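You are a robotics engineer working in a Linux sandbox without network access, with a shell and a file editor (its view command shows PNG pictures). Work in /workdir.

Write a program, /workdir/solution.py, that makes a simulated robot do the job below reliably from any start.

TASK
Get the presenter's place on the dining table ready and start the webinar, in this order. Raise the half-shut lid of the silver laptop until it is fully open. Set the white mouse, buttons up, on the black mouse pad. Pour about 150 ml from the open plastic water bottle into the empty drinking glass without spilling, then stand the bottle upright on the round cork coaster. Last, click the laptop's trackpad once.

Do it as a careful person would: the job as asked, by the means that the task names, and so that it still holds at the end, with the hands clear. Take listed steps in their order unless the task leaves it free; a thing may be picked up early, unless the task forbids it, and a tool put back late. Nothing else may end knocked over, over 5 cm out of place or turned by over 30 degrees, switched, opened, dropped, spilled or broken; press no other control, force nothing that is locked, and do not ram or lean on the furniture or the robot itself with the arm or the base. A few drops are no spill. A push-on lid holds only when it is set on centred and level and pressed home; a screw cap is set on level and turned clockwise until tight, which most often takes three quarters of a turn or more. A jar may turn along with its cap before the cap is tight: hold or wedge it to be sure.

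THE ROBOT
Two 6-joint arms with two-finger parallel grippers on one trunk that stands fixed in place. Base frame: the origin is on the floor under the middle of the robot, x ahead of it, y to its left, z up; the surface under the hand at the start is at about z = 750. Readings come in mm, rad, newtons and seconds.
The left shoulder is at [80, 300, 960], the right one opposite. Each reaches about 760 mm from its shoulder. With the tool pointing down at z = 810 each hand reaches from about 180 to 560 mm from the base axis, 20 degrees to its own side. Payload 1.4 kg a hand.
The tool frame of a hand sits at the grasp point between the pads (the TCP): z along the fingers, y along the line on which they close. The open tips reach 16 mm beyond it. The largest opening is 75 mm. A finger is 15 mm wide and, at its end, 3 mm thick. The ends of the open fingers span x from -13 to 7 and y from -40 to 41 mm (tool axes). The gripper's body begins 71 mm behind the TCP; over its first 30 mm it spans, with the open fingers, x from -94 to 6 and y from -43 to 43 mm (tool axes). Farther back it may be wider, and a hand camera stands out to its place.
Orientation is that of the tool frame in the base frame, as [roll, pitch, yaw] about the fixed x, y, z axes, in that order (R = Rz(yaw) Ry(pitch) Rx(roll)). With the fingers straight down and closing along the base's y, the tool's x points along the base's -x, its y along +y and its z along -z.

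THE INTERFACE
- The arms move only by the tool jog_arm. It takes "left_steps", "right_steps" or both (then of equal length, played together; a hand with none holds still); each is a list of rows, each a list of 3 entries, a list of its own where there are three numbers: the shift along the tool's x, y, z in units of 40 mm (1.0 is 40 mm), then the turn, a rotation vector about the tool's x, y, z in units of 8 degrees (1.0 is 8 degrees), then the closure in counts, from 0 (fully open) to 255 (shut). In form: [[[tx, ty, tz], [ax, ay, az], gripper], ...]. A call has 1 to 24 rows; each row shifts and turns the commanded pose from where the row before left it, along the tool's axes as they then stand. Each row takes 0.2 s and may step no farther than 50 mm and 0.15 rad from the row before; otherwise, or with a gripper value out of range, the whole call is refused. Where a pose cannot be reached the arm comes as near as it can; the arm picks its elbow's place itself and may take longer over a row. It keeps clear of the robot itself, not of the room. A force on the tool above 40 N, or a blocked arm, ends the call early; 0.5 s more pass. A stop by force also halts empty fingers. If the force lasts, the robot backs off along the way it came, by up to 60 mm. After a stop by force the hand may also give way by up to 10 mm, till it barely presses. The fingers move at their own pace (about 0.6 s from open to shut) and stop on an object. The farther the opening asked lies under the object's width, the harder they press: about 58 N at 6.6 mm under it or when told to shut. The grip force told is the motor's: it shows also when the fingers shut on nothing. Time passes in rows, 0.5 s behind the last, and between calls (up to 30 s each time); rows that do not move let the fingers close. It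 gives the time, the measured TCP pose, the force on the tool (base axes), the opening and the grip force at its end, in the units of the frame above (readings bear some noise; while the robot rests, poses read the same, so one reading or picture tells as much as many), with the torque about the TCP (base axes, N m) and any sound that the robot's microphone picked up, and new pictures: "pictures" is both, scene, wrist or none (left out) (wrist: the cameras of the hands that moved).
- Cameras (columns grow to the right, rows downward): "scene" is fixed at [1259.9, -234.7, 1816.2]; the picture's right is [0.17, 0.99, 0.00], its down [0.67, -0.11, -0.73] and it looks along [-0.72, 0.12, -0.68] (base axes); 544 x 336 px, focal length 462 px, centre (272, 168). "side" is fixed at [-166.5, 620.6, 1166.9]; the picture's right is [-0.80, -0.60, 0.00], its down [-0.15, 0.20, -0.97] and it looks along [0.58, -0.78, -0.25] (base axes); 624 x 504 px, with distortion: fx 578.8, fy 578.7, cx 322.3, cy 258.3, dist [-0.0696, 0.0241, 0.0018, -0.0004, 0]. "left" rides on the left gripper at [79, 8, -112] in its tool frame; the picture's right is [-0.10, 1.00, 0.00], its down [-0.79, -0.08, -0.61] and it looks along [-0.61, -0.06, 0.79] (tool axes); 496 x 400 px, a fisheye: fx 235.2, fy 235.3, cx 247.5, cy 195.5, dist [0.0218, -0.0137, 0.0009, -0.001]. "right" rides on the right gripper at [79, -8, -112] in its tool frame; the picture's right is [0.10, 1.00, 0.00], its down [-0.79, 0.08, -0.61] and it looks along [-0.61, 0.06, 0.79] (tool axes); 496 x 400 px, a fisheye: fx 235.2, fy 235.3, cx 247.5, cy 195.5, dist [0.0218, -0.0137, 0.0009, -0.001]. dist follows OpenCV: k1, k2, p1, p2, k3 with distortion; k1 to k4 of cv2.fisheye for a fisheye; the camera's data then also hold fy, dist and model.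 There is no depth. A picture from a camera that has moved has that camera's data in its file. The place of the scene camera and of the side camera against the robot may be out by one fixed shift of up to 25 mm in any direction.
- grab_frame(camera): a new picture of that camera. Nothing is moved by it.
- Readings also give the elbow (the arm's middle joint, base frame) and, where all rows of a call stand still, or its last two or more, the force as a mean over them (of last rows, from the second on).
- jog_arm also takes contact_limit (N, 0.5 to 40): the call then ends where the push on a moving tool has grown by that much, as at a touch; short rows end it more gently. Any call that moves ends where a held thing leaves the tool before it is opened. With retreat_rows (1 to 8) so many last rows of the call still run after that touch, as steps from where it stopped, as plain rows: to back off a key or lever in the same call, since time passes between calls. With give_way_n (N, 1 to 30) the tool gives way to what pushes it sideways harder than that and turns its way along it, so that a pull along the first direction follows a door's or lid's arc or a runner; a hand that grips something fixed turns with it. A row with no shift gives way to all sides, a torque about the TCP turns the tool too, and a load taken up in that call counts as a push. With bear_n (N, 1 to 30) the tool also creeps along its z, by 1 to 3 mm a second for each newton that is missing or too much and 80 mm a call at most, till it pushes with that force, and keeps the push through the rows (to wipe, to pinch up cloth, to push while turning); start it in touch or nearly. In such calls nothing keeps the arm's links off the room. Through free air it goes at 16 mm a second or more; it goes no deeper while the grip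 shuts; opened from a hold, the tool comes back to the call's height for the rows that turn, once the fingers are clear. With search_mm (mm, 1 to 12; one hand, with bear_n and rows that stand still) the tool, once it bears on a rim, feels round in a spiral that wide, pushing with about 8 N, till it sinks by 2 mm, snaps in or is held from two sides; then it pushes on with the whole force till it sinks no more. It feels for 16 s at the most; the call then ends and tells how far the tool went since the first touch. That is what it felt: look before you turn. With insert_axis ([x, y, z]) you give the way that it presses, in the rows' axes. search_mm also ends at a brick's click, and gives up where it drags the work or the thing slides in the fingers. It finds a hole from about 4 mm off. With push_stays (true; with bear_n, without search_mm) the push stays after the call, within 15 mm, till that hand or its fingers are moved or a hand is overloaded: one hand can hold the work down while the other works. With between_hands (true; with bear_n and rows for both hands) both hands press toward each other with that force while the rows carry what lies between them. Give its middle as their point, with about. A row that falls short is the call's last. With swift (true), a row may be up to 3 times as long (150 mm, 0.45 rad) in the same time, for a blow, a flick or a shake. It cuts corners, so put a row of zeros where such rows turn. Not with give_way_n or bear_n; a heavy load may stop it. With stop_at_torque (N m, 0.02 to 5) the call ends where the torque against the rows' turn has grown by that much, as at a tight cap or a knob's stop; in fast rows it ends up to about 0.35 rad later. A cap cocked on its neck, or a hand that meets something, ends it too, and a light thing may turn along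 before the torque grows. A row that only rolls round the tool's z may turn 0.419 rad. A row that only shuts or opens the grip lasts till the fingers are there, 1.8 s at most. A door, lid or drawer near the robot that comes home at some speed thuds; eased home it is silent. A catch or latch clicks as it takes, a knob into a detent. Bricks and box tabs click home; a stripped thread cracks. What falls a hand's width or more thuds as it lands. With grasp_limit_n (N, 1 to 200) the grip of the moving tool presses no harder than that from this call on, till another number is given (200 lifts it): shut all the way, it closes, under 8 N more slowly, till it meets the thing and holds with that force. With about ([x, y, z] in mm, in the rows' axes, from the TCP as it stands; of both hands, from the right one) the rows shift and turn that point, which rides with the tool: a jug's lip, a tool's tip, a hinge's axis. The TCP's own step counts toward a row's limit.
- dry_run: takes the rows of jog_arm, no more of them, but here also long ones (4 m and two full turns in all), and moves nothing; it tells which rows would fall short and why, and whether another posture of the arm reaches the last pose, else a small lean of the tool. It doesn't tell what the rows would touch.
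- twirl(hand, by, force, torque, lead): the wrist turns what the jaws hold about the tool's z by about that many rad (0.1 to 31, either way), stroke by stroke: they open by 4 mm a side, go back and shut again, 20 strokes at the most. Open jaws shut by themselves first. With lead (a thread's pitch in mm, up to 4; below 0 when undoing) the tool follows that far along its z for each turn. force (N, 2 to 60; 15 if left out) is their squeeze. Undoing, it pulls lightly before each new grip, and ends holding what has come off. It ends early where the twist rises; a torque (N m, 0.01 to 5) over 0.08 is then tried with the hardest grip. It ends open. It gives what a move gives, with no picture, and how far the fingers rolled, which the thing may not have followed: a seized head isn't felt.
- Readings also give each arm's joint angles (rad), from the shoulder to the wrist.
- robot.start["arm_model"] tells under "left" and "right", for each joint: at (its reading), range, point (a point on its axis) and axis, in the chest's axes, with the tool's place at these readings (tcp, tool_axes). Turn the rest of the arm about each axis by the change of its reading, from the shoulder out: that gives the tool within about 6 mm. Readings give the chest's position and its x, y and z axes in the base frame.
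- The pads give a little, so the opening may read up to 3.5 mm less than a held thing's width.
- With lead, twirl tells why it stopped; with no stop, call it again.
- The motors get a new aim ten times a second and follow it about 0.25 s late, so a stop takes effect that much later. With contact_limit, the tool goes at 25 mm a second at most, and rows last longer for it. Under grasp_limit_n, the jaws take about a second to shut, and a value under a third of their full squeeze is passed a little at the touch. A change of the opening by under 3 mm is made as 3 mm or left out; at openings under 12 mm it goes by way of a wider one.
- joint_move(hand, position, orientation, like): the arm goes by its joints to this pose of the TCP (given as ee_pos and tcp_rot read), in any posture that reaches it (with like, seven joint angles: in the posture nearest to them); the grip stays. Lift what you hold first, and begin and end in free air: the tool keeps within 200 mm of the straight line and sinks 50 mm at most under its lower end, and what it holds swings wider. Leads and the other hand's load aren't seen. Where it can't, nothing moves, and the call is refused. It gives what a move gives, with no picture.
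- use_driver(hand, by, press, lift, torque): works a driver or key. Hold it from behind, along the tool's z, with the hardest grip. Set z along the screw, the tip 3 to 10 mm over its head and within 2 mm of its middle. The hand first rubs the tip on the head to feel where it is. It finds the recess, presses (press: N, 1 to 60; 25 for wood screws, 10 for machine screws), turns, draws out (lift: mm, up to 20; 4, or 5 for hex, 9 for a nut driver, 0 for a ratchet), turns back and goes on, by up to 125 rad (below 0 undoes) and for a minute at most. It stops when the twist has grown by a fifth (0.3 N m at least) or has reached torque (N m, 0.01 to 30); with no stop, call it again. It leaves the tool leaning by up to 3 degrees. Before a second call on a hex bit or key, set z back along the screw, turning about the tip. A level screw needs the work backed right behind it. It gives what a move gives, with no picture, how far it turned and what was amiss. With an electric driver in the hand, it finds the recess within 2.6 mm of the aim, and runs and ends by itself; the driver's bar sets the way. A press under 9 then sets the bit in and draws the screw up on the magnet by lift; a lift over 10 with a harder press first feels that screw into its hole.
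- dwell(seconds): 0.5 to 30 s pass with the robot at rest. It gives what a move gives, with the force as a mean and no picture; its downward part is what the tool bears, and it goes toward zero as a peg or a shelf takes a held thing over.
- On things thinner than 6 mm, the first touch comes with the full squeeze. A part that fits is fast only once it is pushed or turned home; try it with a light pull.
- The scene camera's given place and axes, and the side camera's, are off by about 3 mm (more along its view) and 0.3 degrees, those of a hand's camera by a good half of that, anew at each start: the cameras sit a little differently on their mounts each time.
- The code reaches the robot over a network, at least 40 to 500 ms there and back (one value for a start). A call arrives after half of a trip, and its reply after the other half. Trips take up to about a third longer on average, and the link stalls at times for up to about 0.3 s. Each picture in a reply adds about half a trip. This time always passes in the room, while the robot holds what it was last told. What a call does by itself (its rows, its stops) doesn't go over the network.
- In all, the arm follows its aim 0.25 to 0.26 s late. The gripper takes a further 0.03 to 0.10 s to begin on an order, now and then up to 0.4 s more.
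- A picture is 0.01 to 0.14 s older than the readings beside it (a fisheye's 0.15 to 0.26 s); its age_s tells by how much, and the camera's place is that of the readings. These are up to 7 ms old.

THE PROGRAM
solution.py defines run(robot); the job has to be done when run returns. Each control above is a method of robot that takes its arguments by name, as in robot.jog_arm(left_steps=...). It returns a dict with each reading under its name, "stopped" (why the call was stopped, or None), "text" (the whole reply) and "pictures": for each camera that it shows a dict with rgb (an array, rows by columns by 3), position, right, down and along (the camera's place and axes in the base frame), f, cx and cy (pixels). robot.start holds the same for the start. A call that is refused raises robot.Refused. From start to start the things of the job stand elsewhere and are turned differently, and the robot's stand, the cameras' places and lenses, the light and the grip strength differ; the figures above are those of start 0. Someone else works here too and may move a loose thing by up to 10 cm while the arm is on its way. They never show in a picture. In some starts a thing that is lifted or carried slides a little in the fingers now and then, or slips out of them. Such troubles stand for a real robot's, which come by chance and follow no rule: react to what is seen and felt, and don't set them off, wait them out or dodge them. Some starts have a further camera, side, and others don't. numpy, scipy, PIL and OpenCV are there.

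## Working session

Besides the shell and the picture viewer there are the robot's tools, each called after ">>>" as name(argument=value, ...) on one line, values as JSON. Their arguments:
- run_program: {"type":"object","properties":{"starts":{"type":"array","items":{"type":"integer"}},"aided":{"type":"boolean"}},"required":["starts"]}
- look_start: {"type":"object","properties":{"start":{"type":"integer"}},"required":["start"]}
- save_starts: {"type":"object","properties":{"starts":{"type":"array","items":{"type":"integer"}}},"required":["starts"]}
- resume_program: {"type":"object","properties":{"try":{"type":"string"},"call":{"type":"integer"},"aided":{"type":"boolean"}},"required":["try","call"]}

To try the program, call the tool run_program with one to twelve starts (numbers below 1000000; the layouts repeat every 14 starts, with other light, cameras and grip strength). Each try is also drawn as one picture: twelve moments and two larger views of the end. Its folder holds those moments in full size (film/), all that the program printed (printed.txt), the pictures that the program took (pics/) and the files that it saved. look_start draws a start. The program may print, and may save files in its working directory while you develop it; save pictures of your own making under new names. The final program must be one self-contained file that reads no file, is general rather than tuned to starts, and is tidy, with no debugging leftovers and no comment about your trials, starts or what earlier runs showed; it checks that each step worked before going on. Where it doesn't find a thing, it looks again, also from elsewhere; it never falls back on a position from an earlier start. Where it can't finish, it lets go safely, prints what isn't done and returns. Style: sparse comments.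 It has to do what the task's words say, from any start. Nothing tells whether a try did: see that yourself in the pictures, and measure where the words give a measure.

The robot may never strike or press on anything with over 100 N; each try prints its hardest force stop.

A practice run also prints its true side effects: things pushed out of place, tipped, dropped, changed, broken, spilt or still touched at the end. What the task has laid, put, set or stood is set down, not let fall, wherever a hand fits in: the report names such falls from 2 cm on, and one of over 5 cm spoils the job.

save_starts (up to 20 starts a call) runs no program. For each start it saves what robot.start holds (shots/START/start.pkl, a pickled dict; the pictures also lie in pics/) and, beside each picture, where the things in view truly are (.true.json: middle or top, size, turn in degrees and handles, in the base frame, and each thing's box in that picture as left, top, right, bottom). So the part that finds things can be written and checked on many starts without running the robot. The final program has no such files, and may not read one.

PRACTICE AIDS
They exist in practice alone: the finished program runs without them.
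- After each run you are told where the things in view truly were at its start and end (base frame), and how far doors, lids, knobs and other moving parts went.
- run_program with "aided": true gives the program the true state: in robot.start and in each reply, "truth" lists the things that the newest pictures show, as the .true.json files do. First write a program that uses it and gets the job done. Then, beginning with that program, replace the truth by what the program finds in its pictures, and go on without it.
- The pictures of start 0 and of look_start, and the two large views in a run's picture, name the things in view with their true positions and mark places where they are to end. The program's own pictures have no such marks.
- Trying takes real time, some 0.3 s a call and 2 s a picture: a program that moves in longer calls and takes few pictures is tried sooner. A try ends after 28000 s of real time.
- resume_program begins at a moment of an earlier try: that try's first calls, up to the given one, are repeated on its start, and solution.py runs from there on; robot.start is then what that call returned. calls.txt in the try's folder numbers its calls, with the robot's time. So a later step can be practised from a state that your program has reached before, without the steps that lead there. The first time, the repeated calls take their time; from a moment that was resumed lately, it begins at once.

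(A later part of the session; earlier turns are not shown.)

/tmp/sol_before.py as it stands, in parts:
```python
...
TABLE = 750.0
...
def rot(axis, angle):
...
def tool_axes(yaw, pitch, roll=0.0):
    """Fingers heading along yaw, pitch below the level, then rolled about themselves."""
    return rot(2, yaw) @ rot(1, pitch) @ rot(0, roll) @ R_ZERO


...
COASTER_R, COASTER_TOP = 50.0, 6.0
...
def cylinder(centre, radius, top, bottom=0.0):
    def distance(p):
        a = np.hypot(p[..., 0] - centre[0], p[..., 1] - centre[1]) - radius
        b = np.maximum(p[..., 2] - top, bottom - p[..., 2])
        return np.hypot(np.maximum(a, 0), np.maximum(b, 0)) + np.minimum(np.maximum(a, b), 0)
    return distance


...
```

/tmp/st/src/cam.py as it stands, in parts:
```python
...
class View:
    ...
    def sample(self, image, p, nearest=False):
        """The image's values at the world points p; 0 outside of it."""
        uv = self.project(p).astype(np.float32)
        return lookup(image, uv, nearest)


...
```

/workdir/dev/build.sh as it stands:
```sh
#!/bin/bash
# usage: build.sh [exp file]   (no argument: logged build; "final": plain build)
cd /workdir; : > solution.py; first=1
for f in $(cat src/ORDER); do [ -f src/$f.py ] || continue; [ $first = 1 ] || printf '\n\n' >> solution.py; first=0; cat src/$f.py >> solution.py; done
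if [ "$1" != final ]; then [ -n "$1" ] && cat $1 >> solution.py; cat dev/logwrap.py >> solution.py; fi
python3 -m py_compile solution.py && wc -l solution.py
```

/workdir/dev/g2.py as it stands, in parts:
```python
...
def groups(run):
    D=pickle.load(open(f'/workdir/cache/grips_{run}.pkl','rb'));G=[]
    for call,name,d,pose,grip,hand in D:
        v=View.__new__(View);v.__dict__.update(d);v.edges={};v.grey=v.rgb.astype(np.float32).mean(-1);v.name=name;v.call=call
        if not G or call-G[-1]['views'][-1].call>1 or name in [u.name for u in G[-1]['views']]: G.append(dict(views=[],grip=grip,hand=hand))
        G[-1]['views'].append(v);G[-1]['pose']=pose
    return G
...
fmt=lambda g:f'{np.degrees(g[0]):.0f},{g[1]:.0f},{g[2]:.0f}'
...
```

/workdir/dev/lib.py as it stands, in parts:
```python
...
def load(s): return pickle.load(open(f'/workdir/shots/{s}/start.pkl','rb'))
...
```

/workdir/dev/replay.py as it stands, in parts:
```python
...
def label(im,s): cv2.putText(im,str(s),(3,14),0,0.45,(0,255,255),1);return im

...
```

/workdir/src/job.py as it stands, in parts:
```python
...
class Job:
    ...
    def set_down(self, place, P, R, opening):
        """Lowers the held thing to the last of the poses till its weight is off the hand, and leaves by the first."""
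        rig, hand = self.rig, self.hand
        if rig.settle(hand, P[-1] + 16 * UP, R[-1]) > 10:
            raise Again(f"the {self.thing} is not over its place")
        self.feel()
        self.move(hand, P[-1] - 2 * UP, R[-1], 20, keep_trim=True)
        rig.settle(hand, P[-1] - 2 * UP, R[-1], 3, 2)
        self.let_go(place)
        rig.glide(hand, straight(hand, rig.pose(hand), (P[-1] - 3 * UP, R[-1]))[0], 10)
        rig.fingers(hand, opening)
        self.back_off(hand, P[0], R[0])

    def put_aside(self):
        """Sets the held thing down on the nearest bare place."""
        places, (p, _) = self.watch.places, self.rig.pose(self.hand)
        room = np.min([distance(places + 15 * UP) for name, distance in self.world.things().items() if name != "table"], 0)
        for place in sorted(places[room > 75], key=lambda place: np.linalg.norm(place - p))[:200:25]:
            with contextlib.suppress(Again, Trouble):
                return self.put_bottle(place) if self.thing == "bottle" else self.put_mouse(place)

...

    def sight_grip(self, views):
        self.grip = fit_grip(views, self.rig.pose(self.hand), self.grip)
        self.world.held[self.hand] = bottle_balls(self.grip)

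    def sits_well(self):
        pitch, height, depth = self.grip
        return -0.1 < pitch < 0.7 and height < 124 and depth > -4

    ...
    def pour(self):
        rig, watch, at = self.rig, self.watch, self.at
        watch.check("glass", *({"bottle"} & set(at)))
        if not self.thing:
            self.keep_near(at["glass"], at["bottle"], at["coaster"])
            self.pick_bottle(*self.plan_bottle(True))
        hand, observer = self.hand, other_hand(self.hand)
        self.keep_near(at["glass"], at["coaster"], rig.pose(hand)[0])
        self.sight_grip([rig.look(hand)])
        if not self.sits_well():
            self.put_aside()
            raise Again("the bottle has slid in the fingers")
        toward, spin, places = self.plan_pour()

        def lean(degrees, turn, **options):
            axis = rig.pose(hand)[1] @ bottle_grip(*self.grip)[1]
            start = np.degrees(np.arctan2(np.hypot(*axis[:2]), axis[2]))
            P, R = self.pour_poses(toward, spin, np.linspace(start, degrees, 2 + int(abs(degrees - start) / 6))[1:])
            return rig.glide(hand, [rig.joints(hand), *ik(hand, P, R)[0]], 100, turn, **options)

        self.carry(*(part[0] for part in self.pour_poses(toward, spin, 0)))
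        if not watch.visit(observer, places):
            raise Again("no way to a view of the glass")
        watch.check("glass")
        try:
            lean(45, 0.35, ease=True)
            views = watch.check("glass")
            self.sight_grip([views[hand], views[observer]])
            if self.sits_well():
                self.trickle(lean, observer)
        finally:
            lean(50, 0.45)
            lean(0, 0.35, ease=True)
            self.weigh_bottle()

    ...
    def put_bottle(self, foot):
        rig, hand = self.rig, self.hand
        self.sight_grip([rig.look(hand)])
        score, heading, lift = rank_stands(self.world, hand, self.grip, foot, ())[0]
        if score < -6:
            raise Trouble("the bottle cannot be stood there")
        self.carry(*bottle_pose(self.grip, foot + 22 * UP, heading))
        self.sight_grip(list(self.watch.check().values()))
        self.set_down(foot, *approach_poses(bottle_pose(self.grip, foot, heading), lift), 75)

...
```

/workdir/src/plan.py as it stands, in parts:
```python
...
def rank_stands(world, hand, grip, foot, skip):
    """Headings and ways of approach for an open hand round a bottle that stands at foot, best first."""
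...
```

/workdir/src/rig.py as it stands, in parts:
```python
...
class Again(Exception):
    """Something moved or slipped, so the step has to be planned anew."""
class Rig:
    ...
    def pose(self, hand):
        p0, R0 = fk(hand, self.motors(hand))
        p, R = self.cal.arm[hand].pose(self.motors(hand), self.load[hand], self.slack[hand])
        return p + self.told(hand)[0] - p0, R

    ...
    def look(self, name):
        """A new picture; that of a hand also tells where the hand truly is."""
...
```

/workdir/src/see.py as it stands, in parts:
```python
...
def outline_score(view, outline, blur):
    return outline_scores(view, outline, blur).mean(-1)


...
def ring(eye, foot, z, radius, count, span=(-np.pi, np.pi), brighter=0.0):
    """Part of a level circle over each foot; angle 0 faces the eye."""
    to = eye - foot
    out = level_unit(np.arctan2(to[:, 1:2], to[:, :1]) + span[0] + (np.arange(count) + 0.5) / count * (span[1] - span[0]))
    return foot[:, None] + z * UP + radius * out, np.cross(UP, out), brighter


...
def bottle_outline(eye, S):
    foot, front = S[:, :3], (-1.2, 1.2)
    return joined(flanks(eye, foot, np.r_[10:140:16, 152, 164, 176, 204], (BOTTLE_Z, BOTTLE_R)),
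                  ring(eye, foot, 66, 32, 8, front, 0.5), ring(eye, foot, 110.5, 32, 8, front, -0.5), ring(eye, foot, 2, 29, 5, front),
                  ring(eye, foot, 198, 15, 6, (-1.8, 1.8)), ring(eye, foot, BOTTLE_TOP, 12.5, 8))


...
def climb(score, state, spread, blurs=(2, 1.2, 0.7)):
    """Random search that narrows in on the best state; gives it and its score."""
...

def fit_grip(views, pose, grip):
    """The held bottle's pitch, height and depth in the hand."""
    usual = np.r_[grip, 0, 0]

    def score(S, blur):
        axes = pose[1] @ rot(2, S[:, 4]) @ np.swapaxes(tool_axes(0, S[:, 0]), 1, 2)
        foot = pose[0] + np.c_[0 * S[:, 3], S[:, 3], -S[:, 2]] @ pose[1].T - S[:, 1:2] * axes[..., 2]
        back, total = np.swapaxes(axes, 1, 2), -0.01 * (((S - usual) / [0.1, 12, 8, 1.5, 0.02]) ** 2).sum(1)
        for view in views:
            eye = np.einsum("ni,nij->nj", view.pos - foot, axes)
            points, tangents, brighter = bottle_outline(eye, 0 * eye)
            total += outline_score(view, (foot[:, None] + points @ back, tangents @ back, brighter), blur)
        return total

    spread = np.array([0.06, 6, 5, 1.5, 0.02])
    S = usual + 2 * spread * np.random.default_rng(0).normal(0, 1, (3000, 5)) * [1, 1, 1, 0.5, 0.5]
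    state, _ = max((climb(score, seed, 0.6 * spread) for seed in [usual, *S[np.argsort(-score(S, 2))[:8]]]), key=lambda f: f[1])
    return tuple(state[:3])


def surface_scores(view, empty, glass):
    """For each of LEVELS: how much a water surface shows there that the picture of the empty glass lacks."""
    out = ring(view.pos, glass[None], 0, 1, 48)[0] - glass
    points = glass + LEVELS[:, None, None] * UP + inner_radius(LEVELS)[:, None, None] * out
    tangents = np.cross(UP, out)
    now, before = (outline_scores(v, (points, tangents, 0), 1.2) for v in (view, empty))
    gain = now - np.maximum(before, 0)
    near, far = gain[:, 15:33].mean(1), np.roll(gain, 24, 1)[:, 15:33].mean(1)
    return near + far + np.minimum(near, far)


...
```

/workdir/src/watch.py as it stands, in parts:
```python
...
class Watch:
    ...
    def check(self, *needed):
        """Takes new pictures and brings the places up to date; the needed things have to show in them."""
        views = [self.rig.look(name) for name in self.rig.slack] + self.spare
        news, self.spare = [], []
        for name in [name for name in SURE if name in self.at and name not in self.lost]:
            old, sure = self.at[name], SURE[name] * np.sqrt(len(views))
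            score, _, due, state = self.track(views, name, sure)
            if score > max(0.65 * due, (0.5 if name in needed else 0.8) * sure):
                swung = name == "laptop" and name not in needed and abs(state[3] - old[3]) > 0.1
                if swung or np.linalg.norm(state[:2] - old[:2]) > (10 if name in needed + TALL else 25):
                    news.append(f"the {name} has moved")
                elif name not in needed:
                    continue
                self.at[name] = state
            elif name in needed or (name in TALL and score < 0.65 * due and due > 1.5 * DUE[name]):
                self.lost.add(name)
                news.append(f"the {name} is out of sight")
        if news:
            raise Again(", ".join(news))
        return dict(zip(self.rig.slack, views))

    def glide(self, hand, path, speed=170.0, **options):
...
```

View /workdir/view/a.png

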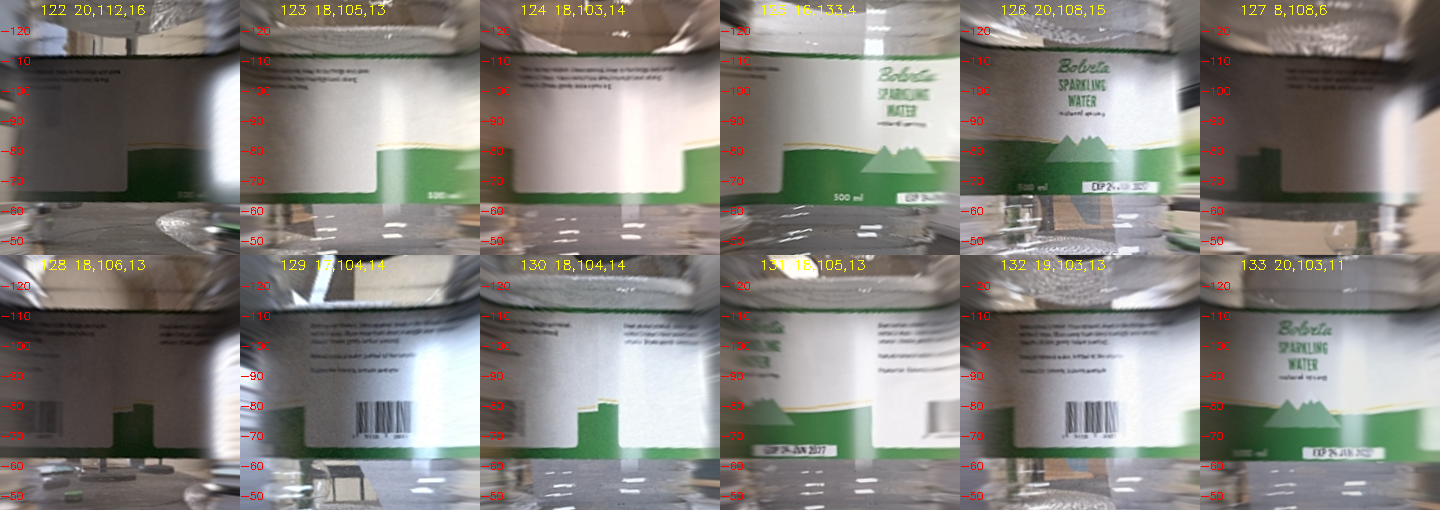

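```bash
cd /workdir && export OMP_NUM_THREADS=1 OPENBLAS_NUM_THREADS=1 && grep -n "def lookup" -A12 src/cam.py && grep -n "def sample" -A6 src/cam.py && python3 - <<'E'
s=open('src/see.py').read()
a=s.index('def fit_grip');b=s.index('def surface_scores')
s=s[:a]+'''def fit_grip(views, pose, grip):
    """The held bottle's pitch, height and depth in the hand, by its outline and the green borders of its label."""
    usual, spread = np.r_[grip, 0, 0], np.array([0.06, 6, 5, 1.5, 0.02])
    greens = [np.clip(np.log(cv2.GaussianBlur(view.rgb, (0, 0), 1.5) + np.float32(15)) @ np.float32([-1, 2, -1]), 0, 0.7) for view in views]

    def score(S, blur):
        axes = pose[1] @ rot(2, S[:, 4]) @ np.swapaxes(tool_axes(0, S[:, 0]), 1, 2)
        foot = pose[0] + np.c_[0 * S[:, 3], S[:, 3], -S[:, 2]] @ pose[1].T - S[:, 1:2] * axes[..., 2]
        back, total = np.swapaxes(axes, 1, 2), -0.01 * (((S - usual) / [0.12, 16, 8, 1.5, 0.02]) ** 2).sum(1)
        for view, green in zip(views, greens):
            eye = np.einsum("ni,nij->nj", view.pos - foot, axes)
            points, tangents, brighter = bottle_outline(eye, 0 * eye)
            total += outline_score(view, (foot[:, None] + points @ back, tangents @ back, brighter), blur)
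            for z, weight in ((60.5, -0.5), (64.5, 0.5), (111.5, 0.5), (115, -0.5)):
                total += weight * view.sample(green, foot[:, None] + ring(eye, 0 * eye, z, 32, 10, (-1.1, 1.1))[0] @ back).mean(1)
        return total

    S = usual + spread * np.random.default_rng(0).normal(0, 1, (6000, 5)) * [2.5, 3, 2, 1, 1]
    state, _ = max((climb(score, seed, 0.6 * spread) for seed in [usual, *S[np.argsort(-score(S, 2))[:8]]]), key=lambda f: f[1])
    return tuple(state[:3])


'''+s[b:]
open('src/see.py','w').write(s)
E
cat > dev/g4.py <<'E'
exec(open('/workdir/dev/g2.py').read().split("if __name__")[0])
T=pickle.load(open('cache/griptruth.pkl','rb'));E={};t0=time.time();N=0
for s in map(int,sys.argv[1:]):
    G=groups(f'038_start{s}');row=[]
    for n,g in enumerate(G):
        if n==0: print(s,'first',fmt(fit_grip(g['views'],g['pose'],g['grip'])),end=' | ')
        if (s,n) not in T or n%2==0: continue
        t=np.array(T[s,n]);own=[v for v in g['views'] if v.name==g['hand']]
        base=np.array(fit_grip(g['views'],g['pose'],t));row.append(fmt(t)+'>'+fmt(base))
        for key,V,off in (('own',own,[0,0,0]),('own slid',own,[-0.05,-28,6]),('all slid',g['views'],[-0.05,-28,6]),('all turned',g['views'],[-0.3,-15,-8])):
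            e=np.array(fit_grip(V,g['pose'],t+off))-base;E.setdefault(key,[]).append(e*[57.3,1,1]);N+=1
    print(*row)
for k,e in E.items():
    e=np.abs(e);print(k,len(e),'median',np.median(e,0),'max',e.max(0),'bad',(e.max(1)>6).sum())
print((time.time()-t0)/N)
E
(python3 dev/g4.py 122 123 124 125 126 127 > /tmp/g1.txt 2>&1 &) ; python3 dev/g4.py 128 129 130 131 132 133; sleep 25; cat /tmp/g1.txt
```

```text
83:def lookup(image, uv, nearest=False):
84-    flat = uv.reshape(-1, 2).astype(np.float32)
85-    grid = np.concatenate([flat, np.zeros((-len(flat) % 256, 2), np.float32)]).reshape(-1, 256, 2)
86-    out = cv2.remap(image, grid, None, cv2.INTER_NEAREST if nearest else cv2.INTER_LINEAR)
87-    return out.reshape((-1,) + image.shape[2:])[:len(flat)].reshape(uv.shape[:-1] + image.shape[2:])
77:    def sample(self, image, p, nearest=False):
78-        """The image's values at the world points p; 0 outside of it."""
79-        uv = self.project(p).astype(np.float32)
80-        return lookup(image, uv, nearest)
81-
82-
83-def lookup(image, uv, nearest=False):
128 first 20,105,13 | 18,106,13>19,106,13 18,106,13>19,105,13 21,107,16>21,107,16 20,108,17>20,108,17
129 first 14,102,4 | 17,104,14>18,104,14 17,104,14>17,104,13 18,105,15>18,105,15 18,106,16>18,106,16
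130 first 19,104,15 | 18,104,14>18,104,14 18,105,14>18,104,14 18,105,14>18,105,14 18,105,15>18,105,15
131 first 19,105,13 | 18,105,13>18,105,13 18,105,13>18,105,13 19,106,13>19,106,13 20,109,13>19,106,13
132 first 21,102,12 | 19,103,13>19,103,13 19,104,14>19,104,13 20,104,13>20,104,13 18,114,22>19,113,22
133 first 23,105,15 | 20,103,11>20,103,11 19,104,13>19,104,13
own 22 median [1.3 0.7 0.6] max [ 3.   4.7 11. ] bad 1
own slid 22 median [1.3 0.7 0.5] max [ 3.6  4.4 10.5] bad 1
all slid 22 median [0. 0. 0.] max [0.2 0.3 0.4] bad 0
all turned 22 median [0.1 0.  0.1] max [0.5 0.3 0.3] bad 0
1.791618910702792
```

```bash
sleep 30; cat /tmp/g1.txt
```

```text
122 first 20,110,14 | 20,112,16>20,112,16 19,112,16>19,112,16 20,112,16>20,112,16 19,112,16>19,112,16
123 first 20,104,13 | 18,105,13>18,106,13 19,106,15>19,106,15 19,106,14>19,106,14 20,105,13>19,105,14
124 first 19,100,5 | 18,103,14>18,104,15 19,103,14>19,103,14 20,106,17>21,106,17 21,105,16>21,105,16
125 first 20,103,14 | 16,133,4>16,133,4 17,134,6>17,134,6 31,137,7>32,137,8 39,137,8>38,138,8 38,139,8>38,139,8
126 first 21,106,16 | 20,108,15>19,104,13 21,106,15>21,106,15 21,106,14>22,107,15 21,104,12>21,104,12
127 first 11,106,7 | 8,108,6>8,108,6 11,111,11>11,111,11 10,111,9>13,109,9 16,116,14>16,115,14 16,116,15>16,116,15
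own 26 median [1.  0.7 0.5] max [ 4.1  4.3 12.9] bad 2
own slid 26 median [1.  0.5 0.5] max [4.2 2.7 2.6] bad 0
all slid 26 median [0.1 0.  0.1] max [0.3 0.3 0.3] bad 0
all turned 26 median [0.1 0.  0.1] max [0.4 0.3 0.4] bad 0
1.7755447786587935
```

```bash
cd /workdir && export OMP_NUM_THREADS=1 OPENBLAS_NUM_THREADS=1 && python3 - <<'E'
s=open('src/watch.py').read()
s=s.replace("        return dict(zip(self.rig.slack, views))\n","        return views\n")
open('src/watch.py','w').write(s)
s=open('src/job.py').read()
def rep(a,b):
    global s
    assert s.count(a)==1,a
    s=s.replace(a,b)
rep('''    def sight_grip(self, views):
        self.grip = fit_grip(views, self.rig.pose(self.hand), self.grip)
''','''    def sight_grip(self, *needed):
        views = self.watch.check(*needed)
        self.grip = fit_grip(views, self.rig.pose(self.hand), self.grip)
''')
rep('''        self.sight_grip([rig.look(hand)])
        if not self.sits_well():
            self.put_aside()
''','''        self.sight_grip()
        if not self.sits_well():
            self.put_aside()
''')
rep('''        watch.check("glass")
        try:
            lean(45, 0.35, ease=True)
            views = watch.check("glass")
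            self.sight_grip([views[hand], views[observer]])
''','''        self.sight_grip("glass")
        if not self.sits_well():
            raise Again("the bottle has slid on the way")
        try:
            lean(45, 0.35, ease=True)
            self.sight_grip("glass")
''')
rep('''        self.sight_grip([rig.look(hand)])
        score, heading''','''        self.sight_grip()
        score, heading''')
rep('''        self.sight_grip(list(self.watch.check().values()))
''','''        self.sight_grip()
''')
rep('''        rig, hand = self.rig, self.hand
        self.sight_grip()
        score, heading, lift = rank_stands(self.world, hand, self.grip''','''        self.sight_grip()
        score, heading, lift = rank_stands(self.world, self.hand, self.grip''')
open('src/job.py','w').write(s)
E
grep -n "spare" src/*.py; sed -n 1,126p src/world.py; cat dev/all.sh
```

```text
src/watch.py:23:        self.places, self.lost, self.spare = None, set(), []
src/watch.py:74:                self.spare += views
src/watch.py:103:        views = [self.rig.look(name) for name in self.rig.slack] + self.spare
src/watch.py:104:        news, self.spare = [], []
ARM_RADII = [45, 45, 52, 48, 45, 45, 46, 38, 42]


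class World:
    """What is known to stand where, and the moves that keep clear of it."""

    def __init__(self, rig):
        self.rig = rig
        self.rng = np.random.default_rng(0)
        self.at = {}
        self.depth = 2000.0
        self.held = {hand: np.zeros((0, 4)) for hand in SIDE}

    @property
    def laptop(self):
        return Laptop(*self.at["laptop"])

    def things(self):
        """Distance functions. What lies deeper in the table than the work is not surveyed, and so kept out of."""
        at = self.at
        found = {"table": lambda p: p[..., 2] - TABLE, "beyond": lambda p: self.depth - p[..., 0],
                 "plate": box([26, 0, 822], np.eye(3), [128, 434, 26]), "pole": cylinder([-20, 0], 50, 1600)}
        for hand in SIDE:
            found["base " + hand] = cylinder(arm_base(hand), 52, 995)
        if "laptop" in at:
            found["laptop"], found["lid"] = self.laptop.base(), self.laptop.lid()
        if "mouse" in at:
            found["mouse"] = box(at["mouse"][:3] + MOUSE_SIZE[2] / 2 * UP, rot(2, at["mouse"][3]), MOUSE_SIZE / 2)
        if "pad" in at:
            turn = rot(2, at["pad"][3])
            found["wrist rest"] = box(at["pad"][:3] + turn @ [85, 0, 8], turn, [34, 52, 16])
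        if "bottle" in at:
            body, neck = (cylinder(at["bottle"], r, at["bottle"][2] + top) for r, top in ((32, 168), (17, BOTTLE_TOP)))
            found["bottle"] = lambda p: np.minimum(body(p), neck(p))
        if "glass" in at:
            found["glass"] = cylinder(at["glass"], GLASS_R, TABLE + GLASS_TOP)
        return found

    def spheres(self, hand, Q, gap=None, held=None):
        shoulder, elbow, pitch, wrist, tcp, R = chain(hand, Q)
        tool = np.vstack([hand_balls(hand, self.rig.gap(hand) if gap is None else gap), self.held[hand] if held is None else held])
        top = np.cross(unit(wrist - pitch), rot(2, Q[:, 0])[..., 1])
        arm = [shoulder + s * (elbow - shoulder) for s in (0.45, 0.72, 1)] + [elbow + s * (pitch - elbow) for s in (0.25, 0.5, 0.75, 1)]
        arm = np.stack(arm + [wrist + 40 * top, wrist + 76 * top], 1)
        return np.concatenate([arm, tcp[:, None] + tool[:, :3] @ np.swapaxes(R, 1, 2)], 1), np.r_[ARM_RADII, tool[:, 3]]

    def other_arm(self, hand, Q=None):
        other = other_hand(hand)
        centres, radii = self.spheres(other, self.rig.joints(other)[None] if Q is None else Q)
        return balls(centres.reshape(-1, 3), np.tile(radii, len(centres)) + 15)

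    def cover(self, name, camera=None):
        """Distance from all that can hide the named thing from a camera, or take up its place."""
        things, own = self.things(), ("laptop", "lid") if name == "laptop" else (name,)
        parts = [things[part] for part in ("laptop", "lid", "mouse", "bottle", "plate", "pole") if part in things and part not in own]
        for hand in SIDE:
            centres, radii = self.spheres(hand, self.rig.joints(hand)[None])
            first = len(radii) - len(self.held[hand]) if hand == camera else 0
            if first < len(radii):
                parts.append(balls(centres[0, first:], radii[first:] - 4))
        return lambda p: np.min([distance(p) for distance in parts], 0)

    def clearance(self, hand, Q, skip=(), gap=None, held=None, extra=(), slack=None):
        """Least distance of the arm from all things, for each row of joint angles; slack credits named things."""
        Q = np.atleast_2d(Q)
        centres, radii = self.spheres(hand, Q, gap, held)
        things = dict(self.things(), other=self.other_arm(hand), **{f"extra {k}": e for k, e in enumerate(extra)})
        least = np.full(len(Q), 200.0)
        for name, distance in things.items():
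            if name not in skip:
                first = 4 if name == "base " + hand else 0
                least = np.minimum(least, (distance(centres[:, first:]) - radii[first:]).min(1) + (slack or {}).get(name, 0))
        own = np.linalg.norm(centres[:, 8:, None] - centres[:, None, :3], axis=-1) - radii[8:, None] - radii[:3]
        return np.minimum(least, own.min((1, 2)))

    def blocked(self, hand, Q, ends, margin, **options):
        """Which rows of joint angles lack room; the margin is less near ends that are themselves close to something."""
        Q = np.vstack([ends, Q])
        room, (P, R) = self.clearance(hand, Q, **options), fk(hand, Q)
        eased = room[:2] - 2.5 + 0.2 * np.linalg.norm(P[:, None] - P[:2], axis=-1)
        return ((room < np.minimum(eased.min(1), margin)) | (ik(hand, P, R)[1] < 0.005))[2:]

    def escape(self, hand, q, **options):
        """A short way from a tight place into the open."""
        way = [q]
        while len(way) < 10 and self.clearance(hand, way[-1], **options)[0] < 50:
            near = np.clip(way[-1] + 0.07 * unit(self.rng.normal(0, 1, (150, 6))), Q_LO + 0.04, Q_HI - 0.04)
            near = near[ik(hand, *fk(hand, near))[1] > 0.02]
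            way.append(near[self.clearance(hand, near, **options).argmax()] if len(near) else q)
        return way[1:]

    def connect(self, ends, spread, blocked):
        """Grows a tree of ways from each of two ends till they meet."""
        trees, (a, b) = [[way] for way in ends], (way[-1] for way in ends)
        for k in range(250):
            target = a + self.rng.random() * (b - a) + min(k / 30, 1) * self.rng.normal(0, spread)
            for tree in trees[::1 - k % 2 * 2]:
                way = min(tree, key=lambda way: np.linalg.norm((way[-1] - target) / (spread + 0.01)))
                steps = densify([way[-1], target], 0.04)
                stop = blocked(steps)
                target = steps[max(stop.argmax() - 2, 0) if stop.any() else -1]
                tree.append(way + [target])
            if not stop.any():
                return self.shorten(densify(trees[0][-1] + trees[1][-1][::-1], 0.04), blocked)
        return None

    def shorten(self, path, blocked):
        for _ in range(60):
            i, j = np.sort(self.rng.integers(-3, len(path) + 3, 2).clip(0, len(path) - 1))
            cut = densify(path[[i, j]], 0.04)
            if j > i + 1 and not blocked(cut).any():
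                path = np.vstack([path[:i], cut, path[j + 1:]])
        return ndimage.uniform_filter1d(np.pad(path, ((1, 1), (0, 0)), "edge"), 3, 0, mode="nearest")

    def route(self, hand, goal, **options):
        ends = [self.rig.joints(hand), goal]
        if not self.blocked(hand, densify(ends), ends, 32, **options).any():
            return ends
        ways = [[q] + self.escape(hand, q, **options) for q in ends]
        spread = np.array([0.4, 0.4, 0.5, 0.6, 0.7, 1])
        for margin in (35, 20):
            path = self.connect(ways, spread, lambda Q: self.blocked(hand, Q, ends, margin, **options))
            if path is not None:
                return path
        return None

#!/bin/bash
cd /workdir; export OMP_NUM_THREADS=1 OPENBLAS_NUM_THREADS=1
(python3 dev/ideal.py 0 1 2 3 4 5 6 > /tmp/o1 2>&1 &  python3 dev/ideal.py 7 8 9 10 11 12 13 > /tmp/o2 2>&1; wait); cat /tmp/o1 /tmp/o2 | grep -v resisted | cut -c1-200 | uniq -c
```

```bash
cd /workdir && export OMP_NUM_THREADS=1 OPENBLAS_NUM_THREADS=1 && python3 - <<'E'
s=open('src/world.py').read()
a='''        if "glass" in at:
            found["glass"]'''
assert s.count(a)==1
s=s.replace(a,'''        if "coaster" in at:
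            found["coaster"] = cylinder(at["coaster"], COASTER_R, TABLE + COASTER_TOP)
'''+a)
open('src/world.py','w').write(s)
E
grep -n "sight_grip\|check" dev/ideal.py | head; timeout 570 dev/all.sh
```

```text
35:Job.sight_grip=lambda s,v:1
52:    def check(*need):
53:        job.checks=getattr(job,'checks',0)+1
58:    job.watch.survey=survey;job.watch.check=check
73:    print(n,moves,' '.join(out),'calls',rb.calls,'checks',job.checks,'t',round(rb.r['time_s']),'cpu',round(time.time()-t0),' '.join(tight),flush=True)
      1 Traceback (most recent call last):
      1   File "/workdir/dev/ideal.py", line 76, in <module>
      1     for n in sys.argv[1:]: simulate(int(n))
      1                            ~~~~~~~~^^^^^^^^
      1   File "/workdir/dev/ideal.py", line 71, in simulate
      1     job.work();job.finish()
      1     ~~~~~~~~^^
      1   File "/workdir/src/job.py", line 46, in work
      1     step()
      1     ~~~~^^
      1   File "/workdir/src/job.py", line 284, in pour
      1     self.sight_grip()
      1     ~~~~~~~~~~~~~~~^^
      1 TypeError: <lambda>() missing 1 required positional argument: 'v'
      1 Traceback (most recent call last):
      1   File "/workdir/dev/ideal.py", line 76, in <module>
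      1     for n in sys.argv[1:]: simulate(int(n))
      1                            ~~~~~~~~^^^^^^^^
      1   File "/workdir/dev/ideal.py", line 71, in simulate
      1     job.work();job.finish()
      1     ~~~~~~~~^^
      1   File "/workdir/src/job.py", line 46, in work
      1     step()
      1     ~~~~^^
      1   File "/workdir/src/job.py", line 284, in pour
      1     self.sight_grip()
      1     ~~~~~~~~~~~~~~~^^
      1 TypeError: <lambda>() missing 1 required positional argument: 'v'
```

```bash
cd /workdir && export OMP_NUM_THREADS=1 OPENBLAS_NUM_THREADS=1 && sed -i 's/^Job.sight_grip=lambda s,v:1/Job.sight_grip=lambda s,*n:s.watch.check(*n)/' dev/ideal.py && timeout 570 dev/all.sh; cat dev/stress.py | head -30
```

```text
      1 0 {} l l r0 [ 90. -30.] eye[-24. 278. 151.] cost 4 sc 21 l calls 101 checks 29 t 188 cpu 8 53 52 27 22^18 50 33 23 37 38 22 33 53 53
      1 1 {} l r r1 [ 90. -75.] eye[-129.  196.  165.] cost 1 sc 23 l calls 98 checks 27 t 184 cpu 6 49 46 53 23 37 36 22 34 36 22 41 53 52
      1 2 {} l l l0 [240.  45.] eye[ -50. -217.  150.] cost 7 sc 23 l calls 104 checks 29 t 192 cpu 15 53 34 33 21^59 48 33 20 37 37 20 33 53 52
      1 3 {} l l r0 [ 75. -30.] eye[-155.  149.  134.] cost 3 sc 21 l calls 103 checks 31 t 193 cpu 8 53 53 36 23 50 33 22^19 38 36 22 33 53 53
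      1 4 {} l l r0 [105. -45.] eye[ -3. 233. 149.] cost 1 sc 20 l calls 99 checks 27 t 178 cpu 7 53 53 35 22 50 33 20 42 38 20 19 53 53
      1 5 {} l l r0 [105. -45.] eye[  3. 215. 136.] cost 2 sc 22 l calls 101 checks 28 t 183 cpu 5 53 53 35 23 53 33 20 35 36 20 33 53 53
      1 6 {} l l r0 [ 90. -45.] eye[-99. 199. 125.] cost 8 sc 23 l calls 102 checks 26 t 195 cpu 7 53 52 41 23 46 33 20 32 32 20 20 53 53
      1 7 {} l l r0 [ 90. -45.] eye[-116.  186.  150.] cost 8 sc 23 l calls 99 checks 27 t 177 cpu 6 53 53 36 22 53 33 20 36 38 20 33 53 53
      1 8 {} l l r0 [ 90. -30.] eye[-85. 214. 145.] cost 3 sc 21 l calls 98 checks 25 t 180 cpu 9 53 53 35 22 50 32 22 29 29 22 33 53 53
      1 9 {} l l r0 [105. -45.] eye[  1. 212. 141.] cost 2 sc 23 l calls 98 checks 27 t 180 cpu 5 53 53 42 24 47 33 20 36 36 20 33 53 53
      1 10 {} l l l0 [240.  45.] eye[-134. -151.  155.] cost 6 sc 23 l calls 98 checks 26 t 177 cpu 7 53 53 36 22 43 33 20 32 32 20 33 53 53
      1 11 {} l l r0 [ 90. -45.] eye[-72. 202. 138.] cost 7 sc 23 l calls 101 checks 27 t 185 cpu 6 53 52 35 23 50 33 20 35 35 20 32 53 53
      1 12 {} l l r0 [105. -45.] eye[  3. 238. 139.] cost 2 sc 22 l calls 101 checks 29 t 186 cpu 5 53 53 35 23 52 33 20 36 36 20 32 53 53
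      1 13 {} l l r0 [105. -45.] eye[-37. 257. 143.] cost 4 sc 22 l calls 100 checks 27 t 182 cpu 6 53 53 13 16 53 33 20 33 33 20 17 53 53
exec(open('/workdir/dev/ideal.py').read().split("if __name__")[0])
def free_move(n,name,rng):
    T=truth(n);c=lambda k:np.r_[T[k]['centre'][:2],750.]
    at=dict(bottle=c('water bottle'),glass=c('drinking glass'),coaster=c('cork coaster'),pad=c('mouse pad'),mouse=c('computer mouse'));R=dict(bottle=32,glass=35,coaster=50,pad=115,mouse=50)
    L=laptop_from(T['laptop lid'])
    for _ in range(500):
        d=rng.uniform(50,100)*level_unit(rng.uniform(0,7));p=at[name]+d
        if p[0]>200+R[name] and min([np.linalg.norm(p-q)-R[k]-R[name] for k,q in at.items() if k!=name]+[min(L.base()(p),L.lid(1.9)(p+np.array([[0,0,10],[0,0,100],[0,0,200]])[:2+(name=='bottle')]).min())-R[name]])>20: return {name:d[:2].round()}
    return {}
for a in sys.argv[2:]:
    n=int(a);rng=np.random.default_rng(n+100*int(sys.argv[1]))
    for name in ('glass','glass',rng.choice(['bottle','mouse','coaster','pad'])):
        try: simulate(n,free_move(n,str(name),rng))
        except Exception: traceback.print_exc()
```

```bash
cd /workdir && export OMP_NUM_THREADS=1 OPENBLAS_NUM_THREADS=1 && dev/build.sh && (nohup python3 dev/stress.py 7 0 1 2 3 4 5 6 7 8 9 10 11 12 13 > /tmp/stress7.txt 2>&1 &)
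```

```text
1841 solution.py
```

>>> run_program(starts=[125,119,112,134,135,136,137,138,139,140,141,142])

```text
start 125: the program ran to its end; ended at 357 s after 309 calls; force stops 0; side effects: none; picture: runs/039_start125/film.png
truly, at the start (base frame, mm): laptop lid middle [646.0, 161.0, 847.0], turned to 44.8 degrees (shut 0.0, open 105.0); computer mouse middle [347.0, 22.0, 764.0], turned -86.0 degrees; mouse pad middle [374.0, 252.0, 762.0], turned 0.0 degrees; water bottle middle [556.0, -56.0, 856.0], turned -10.0 degrees; drinking glass middle [355.0, -73.0, 805.0], turned 137.0 degrees; cork coaster middle [334.0, -254.0, 753.0], turned -7.0 degrees; trackpad middle [701.0, 259.0, 765.0], slid to -0.0 (shut 0.0, open 1.0); backslash key middle [528.0, 215.0, 764.0], slid to -0.0 (shut 0.0, open 2.0); right arrow key middle [556.0, 265.0, 764.0], slid to -0.0 (shut 0.0, open 2.0); enter key middle [543.0, 228.0, 764.0], slid to -0.0 (shut 0.0, open 2.0); right shift key middle [557.0, 242.0, 764.0], slid to -0.0 (shut 0.0, open 2.0); right bracket key middle [545.0, 205.0, 764.0], slid to -0.0 (shut 0.0, open 2.0); down arrow key middle [573.0, 255.0, 764.0], slid to -0.0 (shut 0.0, open 2.0); quote key middle [566.0, 215.0, 764.0], slid to -0.0 (shut 0.0, open 2.0); up arrow key middle [589.0, 246.0, 764.0], slid to -0.0 (shut 0.0, open 2.0); slash key middle [584.0, 227.0, 764.0], slid to -0.0 (shut 0.0, open 2.0)
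truly, at the end (base frame, mm): laptop lid middle [589.0, 60.0, 869.0], turned to 107.2 degrees (shut 0.0, open 105.0); computer mouse middle [371.0, 233.0, 768.0], turned -30.0 degrees; mouse pad middle [374.0, 252.0, 762.0], turned 0.0 degrees; water bottle middle [340.0, -256.0, 862.0], turned 9.0 degrees; drinking glass middle [355.0, -73.0, 805.0], turned 137.0 degrees; cork coaster middle [334.0, -254.0, 753.0], turned -7.0 degrees; trackpad middle [701.0, 257.0, 766.0], slid to -0.0 (shut 0.0, open 1.0); left mouse button middle [370.0, 263.0, 771.0], slid to -0.0 (shut 0.0, open 1.0); right mouse button middle [397.0, 248.0, 771.0], slid to -0.0 (shut 0.0, open 1.0); delete key middle [522.0, 195.0, 765.0], slid to -0.0 (shut 0.0, open 2.0); enter key middle [543.0, 227.0, 765.0], slid to -0.0 (shut 0.0, open 2.0); right arrow key middle [556.0, 264.0, 765.0], slid to -0.0 (shut 0.0, open 2.0); right shift key middle [557.0, 241.0, 765.0], slid to -0.0 (shut 0.0, open 2.0); right bracket key middle [544.0, 204.0, 765.0], slid to -0.0 (shut 0.0, open 2.0); equals key middle [543.0, 183.0, 765.0], slid to -0.0 (shut 0.0, open 2.0); down arrow key middle [573.0, 254.0, 765.0], slid to -0.0 (shut 0.0, open 2.0)
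truly, parts that move: laptop lid turns from 0 (shut) to 105 (open) degrees: 44.8 at the start, 44.8 to 107.2 on the way, 107.2 at the end; trackpad slides from 0 (shut) to 1 (open) mm: -0 at the start, -0 to 1 on the way, -0 at the end; backslash key slides from 0 (shut) to 2 (open) mm: -0 at the start, -0 to -0 on the way, -0 at the end; right arrow key slides from 0 (shut) to 2 (open) mm: -0 at the start, -0 to -0 on the way, -0 at the end; enter key slides from 0 (shut) to 2 (open) mm: -0 at the start, -0 to -0 on the way, -0 at the end; right shift key slides from 0 (shut) to 2 (open) mm: -0 at the start, -0 to -0 on the way, -0 at the end; right bracket key slides from 0 (shut) to 2 (open) mm: -0 at the start, -0 to -0 on the way, -0 at the end; down arrow key slides from 0 (shut) to 2 (open) mm: -0 at the start, -0 to -0 on the way, -0 at the end
All done, with about 151 ml in the glass.

start 119: the program ran to its end; ended at 447 s after 300 calls; force stops 0; side effects: none; picture: runs/039_start119/film.png
truly, at the start (base frame, mm): laptop lid middle [646.0, 161.0, 847.0], turned to 44.8 degrees (shut 0.0, open 105.0); computer mouse middle [383.0, 31.0, 764.0], turned 98.0 degrees; mouse pad middle [374.0, 252.0, 762.0], turned 0.0 degrees; water bottle middle [586.0, -198.0, 856.0], turned -85.0 degrees; drinking glass middle [465.0, -70.0, 805.0], turned 8.0 degrees; cork coaster middle [379.0, -219.0, 753.0], turned 177.0 degrees; trackpad middle [701.0, 259.0, 765.0], slid to -0.0 (shut 0.0, open 1.0); backslash key middle [528.0, 215.0, 764.0], slid to -0.0 (shut 0.0, open 2.0); delete key middle [523.0, 195.0, 764.0], slid to -0.0 (shut 0.0, open 2.0); enter key middle [543.0, 228.0, 764.0], slid to -0.0 (shut 0.0, open 2.0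); right arrow key middle [556.0, 265.0, 764.0], slid to -0.0 (shut 0.0, open 2.0); right shift key middle [557.0, 242.0, 764.0], slid to -0.0 (shut 0.0, open 2.0); right bracket key middle [545.0, 205.0, 764.0], slid to -0.0 (shut 0.0, open 2.0); down arrow key middle [573.0, 255.0, 764.0], slid to -0.0 (shut 0.0, open 2.0); quote key middle [566.0, 215.0, 764.0], slid to -0.0 (shut 0.0, open 2.0); left bracket key middle [561.0, 196.0, 764.0], slid to -0.0 (shut 0.0, open 2.0)
truly, at the end (base frame, mm): laptop lid middle [589.0, 60.0, 869.0], turned to 107.2 degrees (shut 0.0, open 105.0); computer mouse middle [370.0, 234.0, 768.0], turned 91.0 degrees; mouse pad middle [374.0, 252.0, 762.0], turned 0.0 degrees; water bottle middle [384.0, -220.0, 862.0], turned -42.0 degrees; drinking glass middle [465.0, -70.0, 805.0], turned 8.0 degrees; cork coaster middle [379.0, -219.0, 753.0], turned 177.0 degrees; trackpad middle [701.0, 257.0, 766.0], slid to -0.0 (shut 0.0, open 1.0); right mouse button middle [344.0, 249.0, 771.0], slid to -0.0 (shut 0.0, open 1.0); left mouse button middle [344.0, 218.0, 771.0], slid to -0.0 (shut 0.0, open 1.0); backslash key middle [527.0, 214.0, 765.0], slid to -0.0 (shut 0.0, open 2.0); delete key middle [522.0, 195.0, 765.0], slid to -0.0 (shut 0.0, open 2.0); enter key middle [543.0, 227.0, 765.0], slid to -0.0 (shut 0.0, open 2.0); right arrow key middle [556.0, 264.0, 765.0], slid to -0.0 (shut 0.0, open 2.0); right bracket key middle [544.0, 204.0, 765.0], slid to -0.0 (shut 0.0, open 2.0); right shift key middle [557.0, 241.0, 765.0], slid to -0.0 (shut 0.0, open 2.0); equals key middle [543.0, 183.0, 765.0], slid to -0.0 (shut 0.0, open 2.0)
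truly, parts that move: laptop lid turns from 0 (shut) to 105 (open) degrees: 44.8 at the start, 44.8 to 107.2 on the way, 107.2 at the end; trackpad slides from 0 (shut) to 1 (open) mm: -0 at the start, -0 to 1 on the way, -0 at the end; backslash key slides from 0 (shut) to 2 (open) mm: -0 at the start, -0 to -0 on the way, -0 at the end; delete key slides from 0 (shut) to 2 (open) mm: -0 at the start, -0 to -0 on the way, -0 at the end; enter key slides from 0 (shut) to 2 (open) mm: -0 at the start, -0 to -0 on the way, -0 at the end; right arrow key slides from 0 (shut) to 2 (open) mm: -0 at the start, -0 to -0 on the way, -0 at the end; right shift key slides from 0 (shut) to 2 (open) mm: -0 at the start, -0 to -0 on the way, -0 at the end; right bracket key slides from 0 (shut) to 2 (open) mm: -0 at the start, -0 to -0 on the way, -0 at the end
All done, with about 151 ml in the glass.

start 112: the program ran to its end; ended at 424 s after 297 calls; force stops 0; side effects: none; picture: runs/039_start112/film.png
truly, at the start (base frame, mm): laptop lid middle [596.0, 61.0, 847.0], turned to 44.8 degrees (shut 0.0, open 105.0); computer mouse middle [275.0, -55.0, 764.0], turned -47.0 degrees; mouse pad middle [324.0, 152.0, 762.0], turned 0.0 degrees; water bottle middle [566.0, -298.0, 856.0], turned -83.0 degrees; drinking glass middle [282.0, -175.0, 805.0], turned 102.0 degrees; cork coaster middle [371.0, -409.0, 753.0], turned -109.0 degrees; trackpad middle [651.0, 159.0, 765.0], slid to -0.0 (shut 0.0, open 1.0); right arrow key middle [506.0, 165.0, 764.0], slid to -0.0 (shut 0.0, open 2.0); down arrow key middle [523.0, 155.0, 764.0], slid to -0.0 (shut 0.0, open 2.0); right shift key middle [507.0, 142.0, 764.0], slid to -0.0 (shut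 0.0, open 2.0); enter key middle [493.0, 128.0, 764.0], slid to -0.0 (shut 0.0, open 2.0); backslash key middle [478.0, 115.0, 764.0], slid to -0.0 (shut 0.0, open 2.0); up arrow key middle [539.0, 146.0, 764.0], slid to -0.0 (shut 0.0, open 2.0); lid middle [550.0, -450.0, 756.0], turned 0.0 degrees; right bracket key middle [495.0, 105.0, 764.0], slid to -0.0 (shut 0.0, open 2.0); delete key middle [473.0, 95.0, 764.0], slid to -0.0 (shut 0.0, open 2.0)
truly, at the end (base frame, mm): laptop lid middle [539.0, -38.0, 870.0], turned to 106.5 degrees (shut 0.0, open 105.0); computer mouse middle [318.0, 135.0, 768.0], turned -76.0 degrees; mouse pad middle [324.0, 152.0, 762.0], turned 0.0 degrees; water bottle middle [367.0, -415.0, 862.0], turned -62.0 degrees; drinking glass middle [282.0, -175.0, 805.0], turned 102.0 degrees; cork coaster middle [371.0, -409.0, 753.0], turned -109.0 degrees; trackpad middle [652.0, 157.0, 766.0], slid to -0.0 (shut 0.0, open 1.0); left mouse button middle [339.0, 157.0, 771.0], slid to -0.0 (shut 0.0, open 1.0); right mouse button middle [347.0, 126.0, 771.0], slid to -0.0 (shut 0.0, open 1.0); right arrow key middle [506.0, 164.0, 765.0], slid to -0.0 (shut 0.0, open 2.0); backslash key middle [478.0, 114.0, 765.0], slid to -0.0 (shut 0.0, open 2.0); enter key middle [493.0, 127.0, 765.0], slid to -0.0 (shut 0.0, open 2.0); right shift key middle [507.0, 141.0, 765.0], slid to -0.0 (shut 0.0, open 2.0); delete key middle [472.0, 95.0, 765.0], slid to -0.0 (shut 0.0, open 2.0); down arrow key middle [523.0, 154.0, 765.0], slid to -0.0 (shut 0.0, open 2.0); power key middle [460.0, 82.0, 765.0], slid to -0.0 (shut 0.0, open 2.0)
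truly, parts that move: laptop lid turns from 0 (shut) to 105 (open) degrees: 44.8 at the start, 44.8 to 106.5 on the way, 106.5 at the end; trackpad slides from 0 (shut) to 1 (open) mm: -0 at the start, -0 to 1 on the way, -0 at the end; right arrow key slides from 0 (shut) to 2 (open) mm: -0 at the start, -0 to -0 on the way, -0 at the end; down arrow key slides from 0 (shut) to 2 (open) mm: -0 at the start, -0 to -0 on the way, -0 at the end; right shift key slides from 0 (shut) to 2 (open) mm: -0 at the start, -0 to -0 on the way, -0 at the end; enter key slides from 0 (shut) to 2 (open) mm: -0 at the start, -0 to -0 on the way, -0 at the end; backslash key slides from 0 (shut) to 2 (open) mm: -0 at the start, -0 to -0 on the way, -0 at the end; up arrow key slides from 0 (shut) to 2 (open) mm: -0 at the start, -0 to -0 on the way, -0 at the end
All done, with about 150 ml in the glass.

start 134: the program ran to its end; ended at 496 s after 330 calls; force stops 0; side effects: water bottle tipped; spilled 168 ml or g; something was spilt; picture: runs/039_start134/film.png
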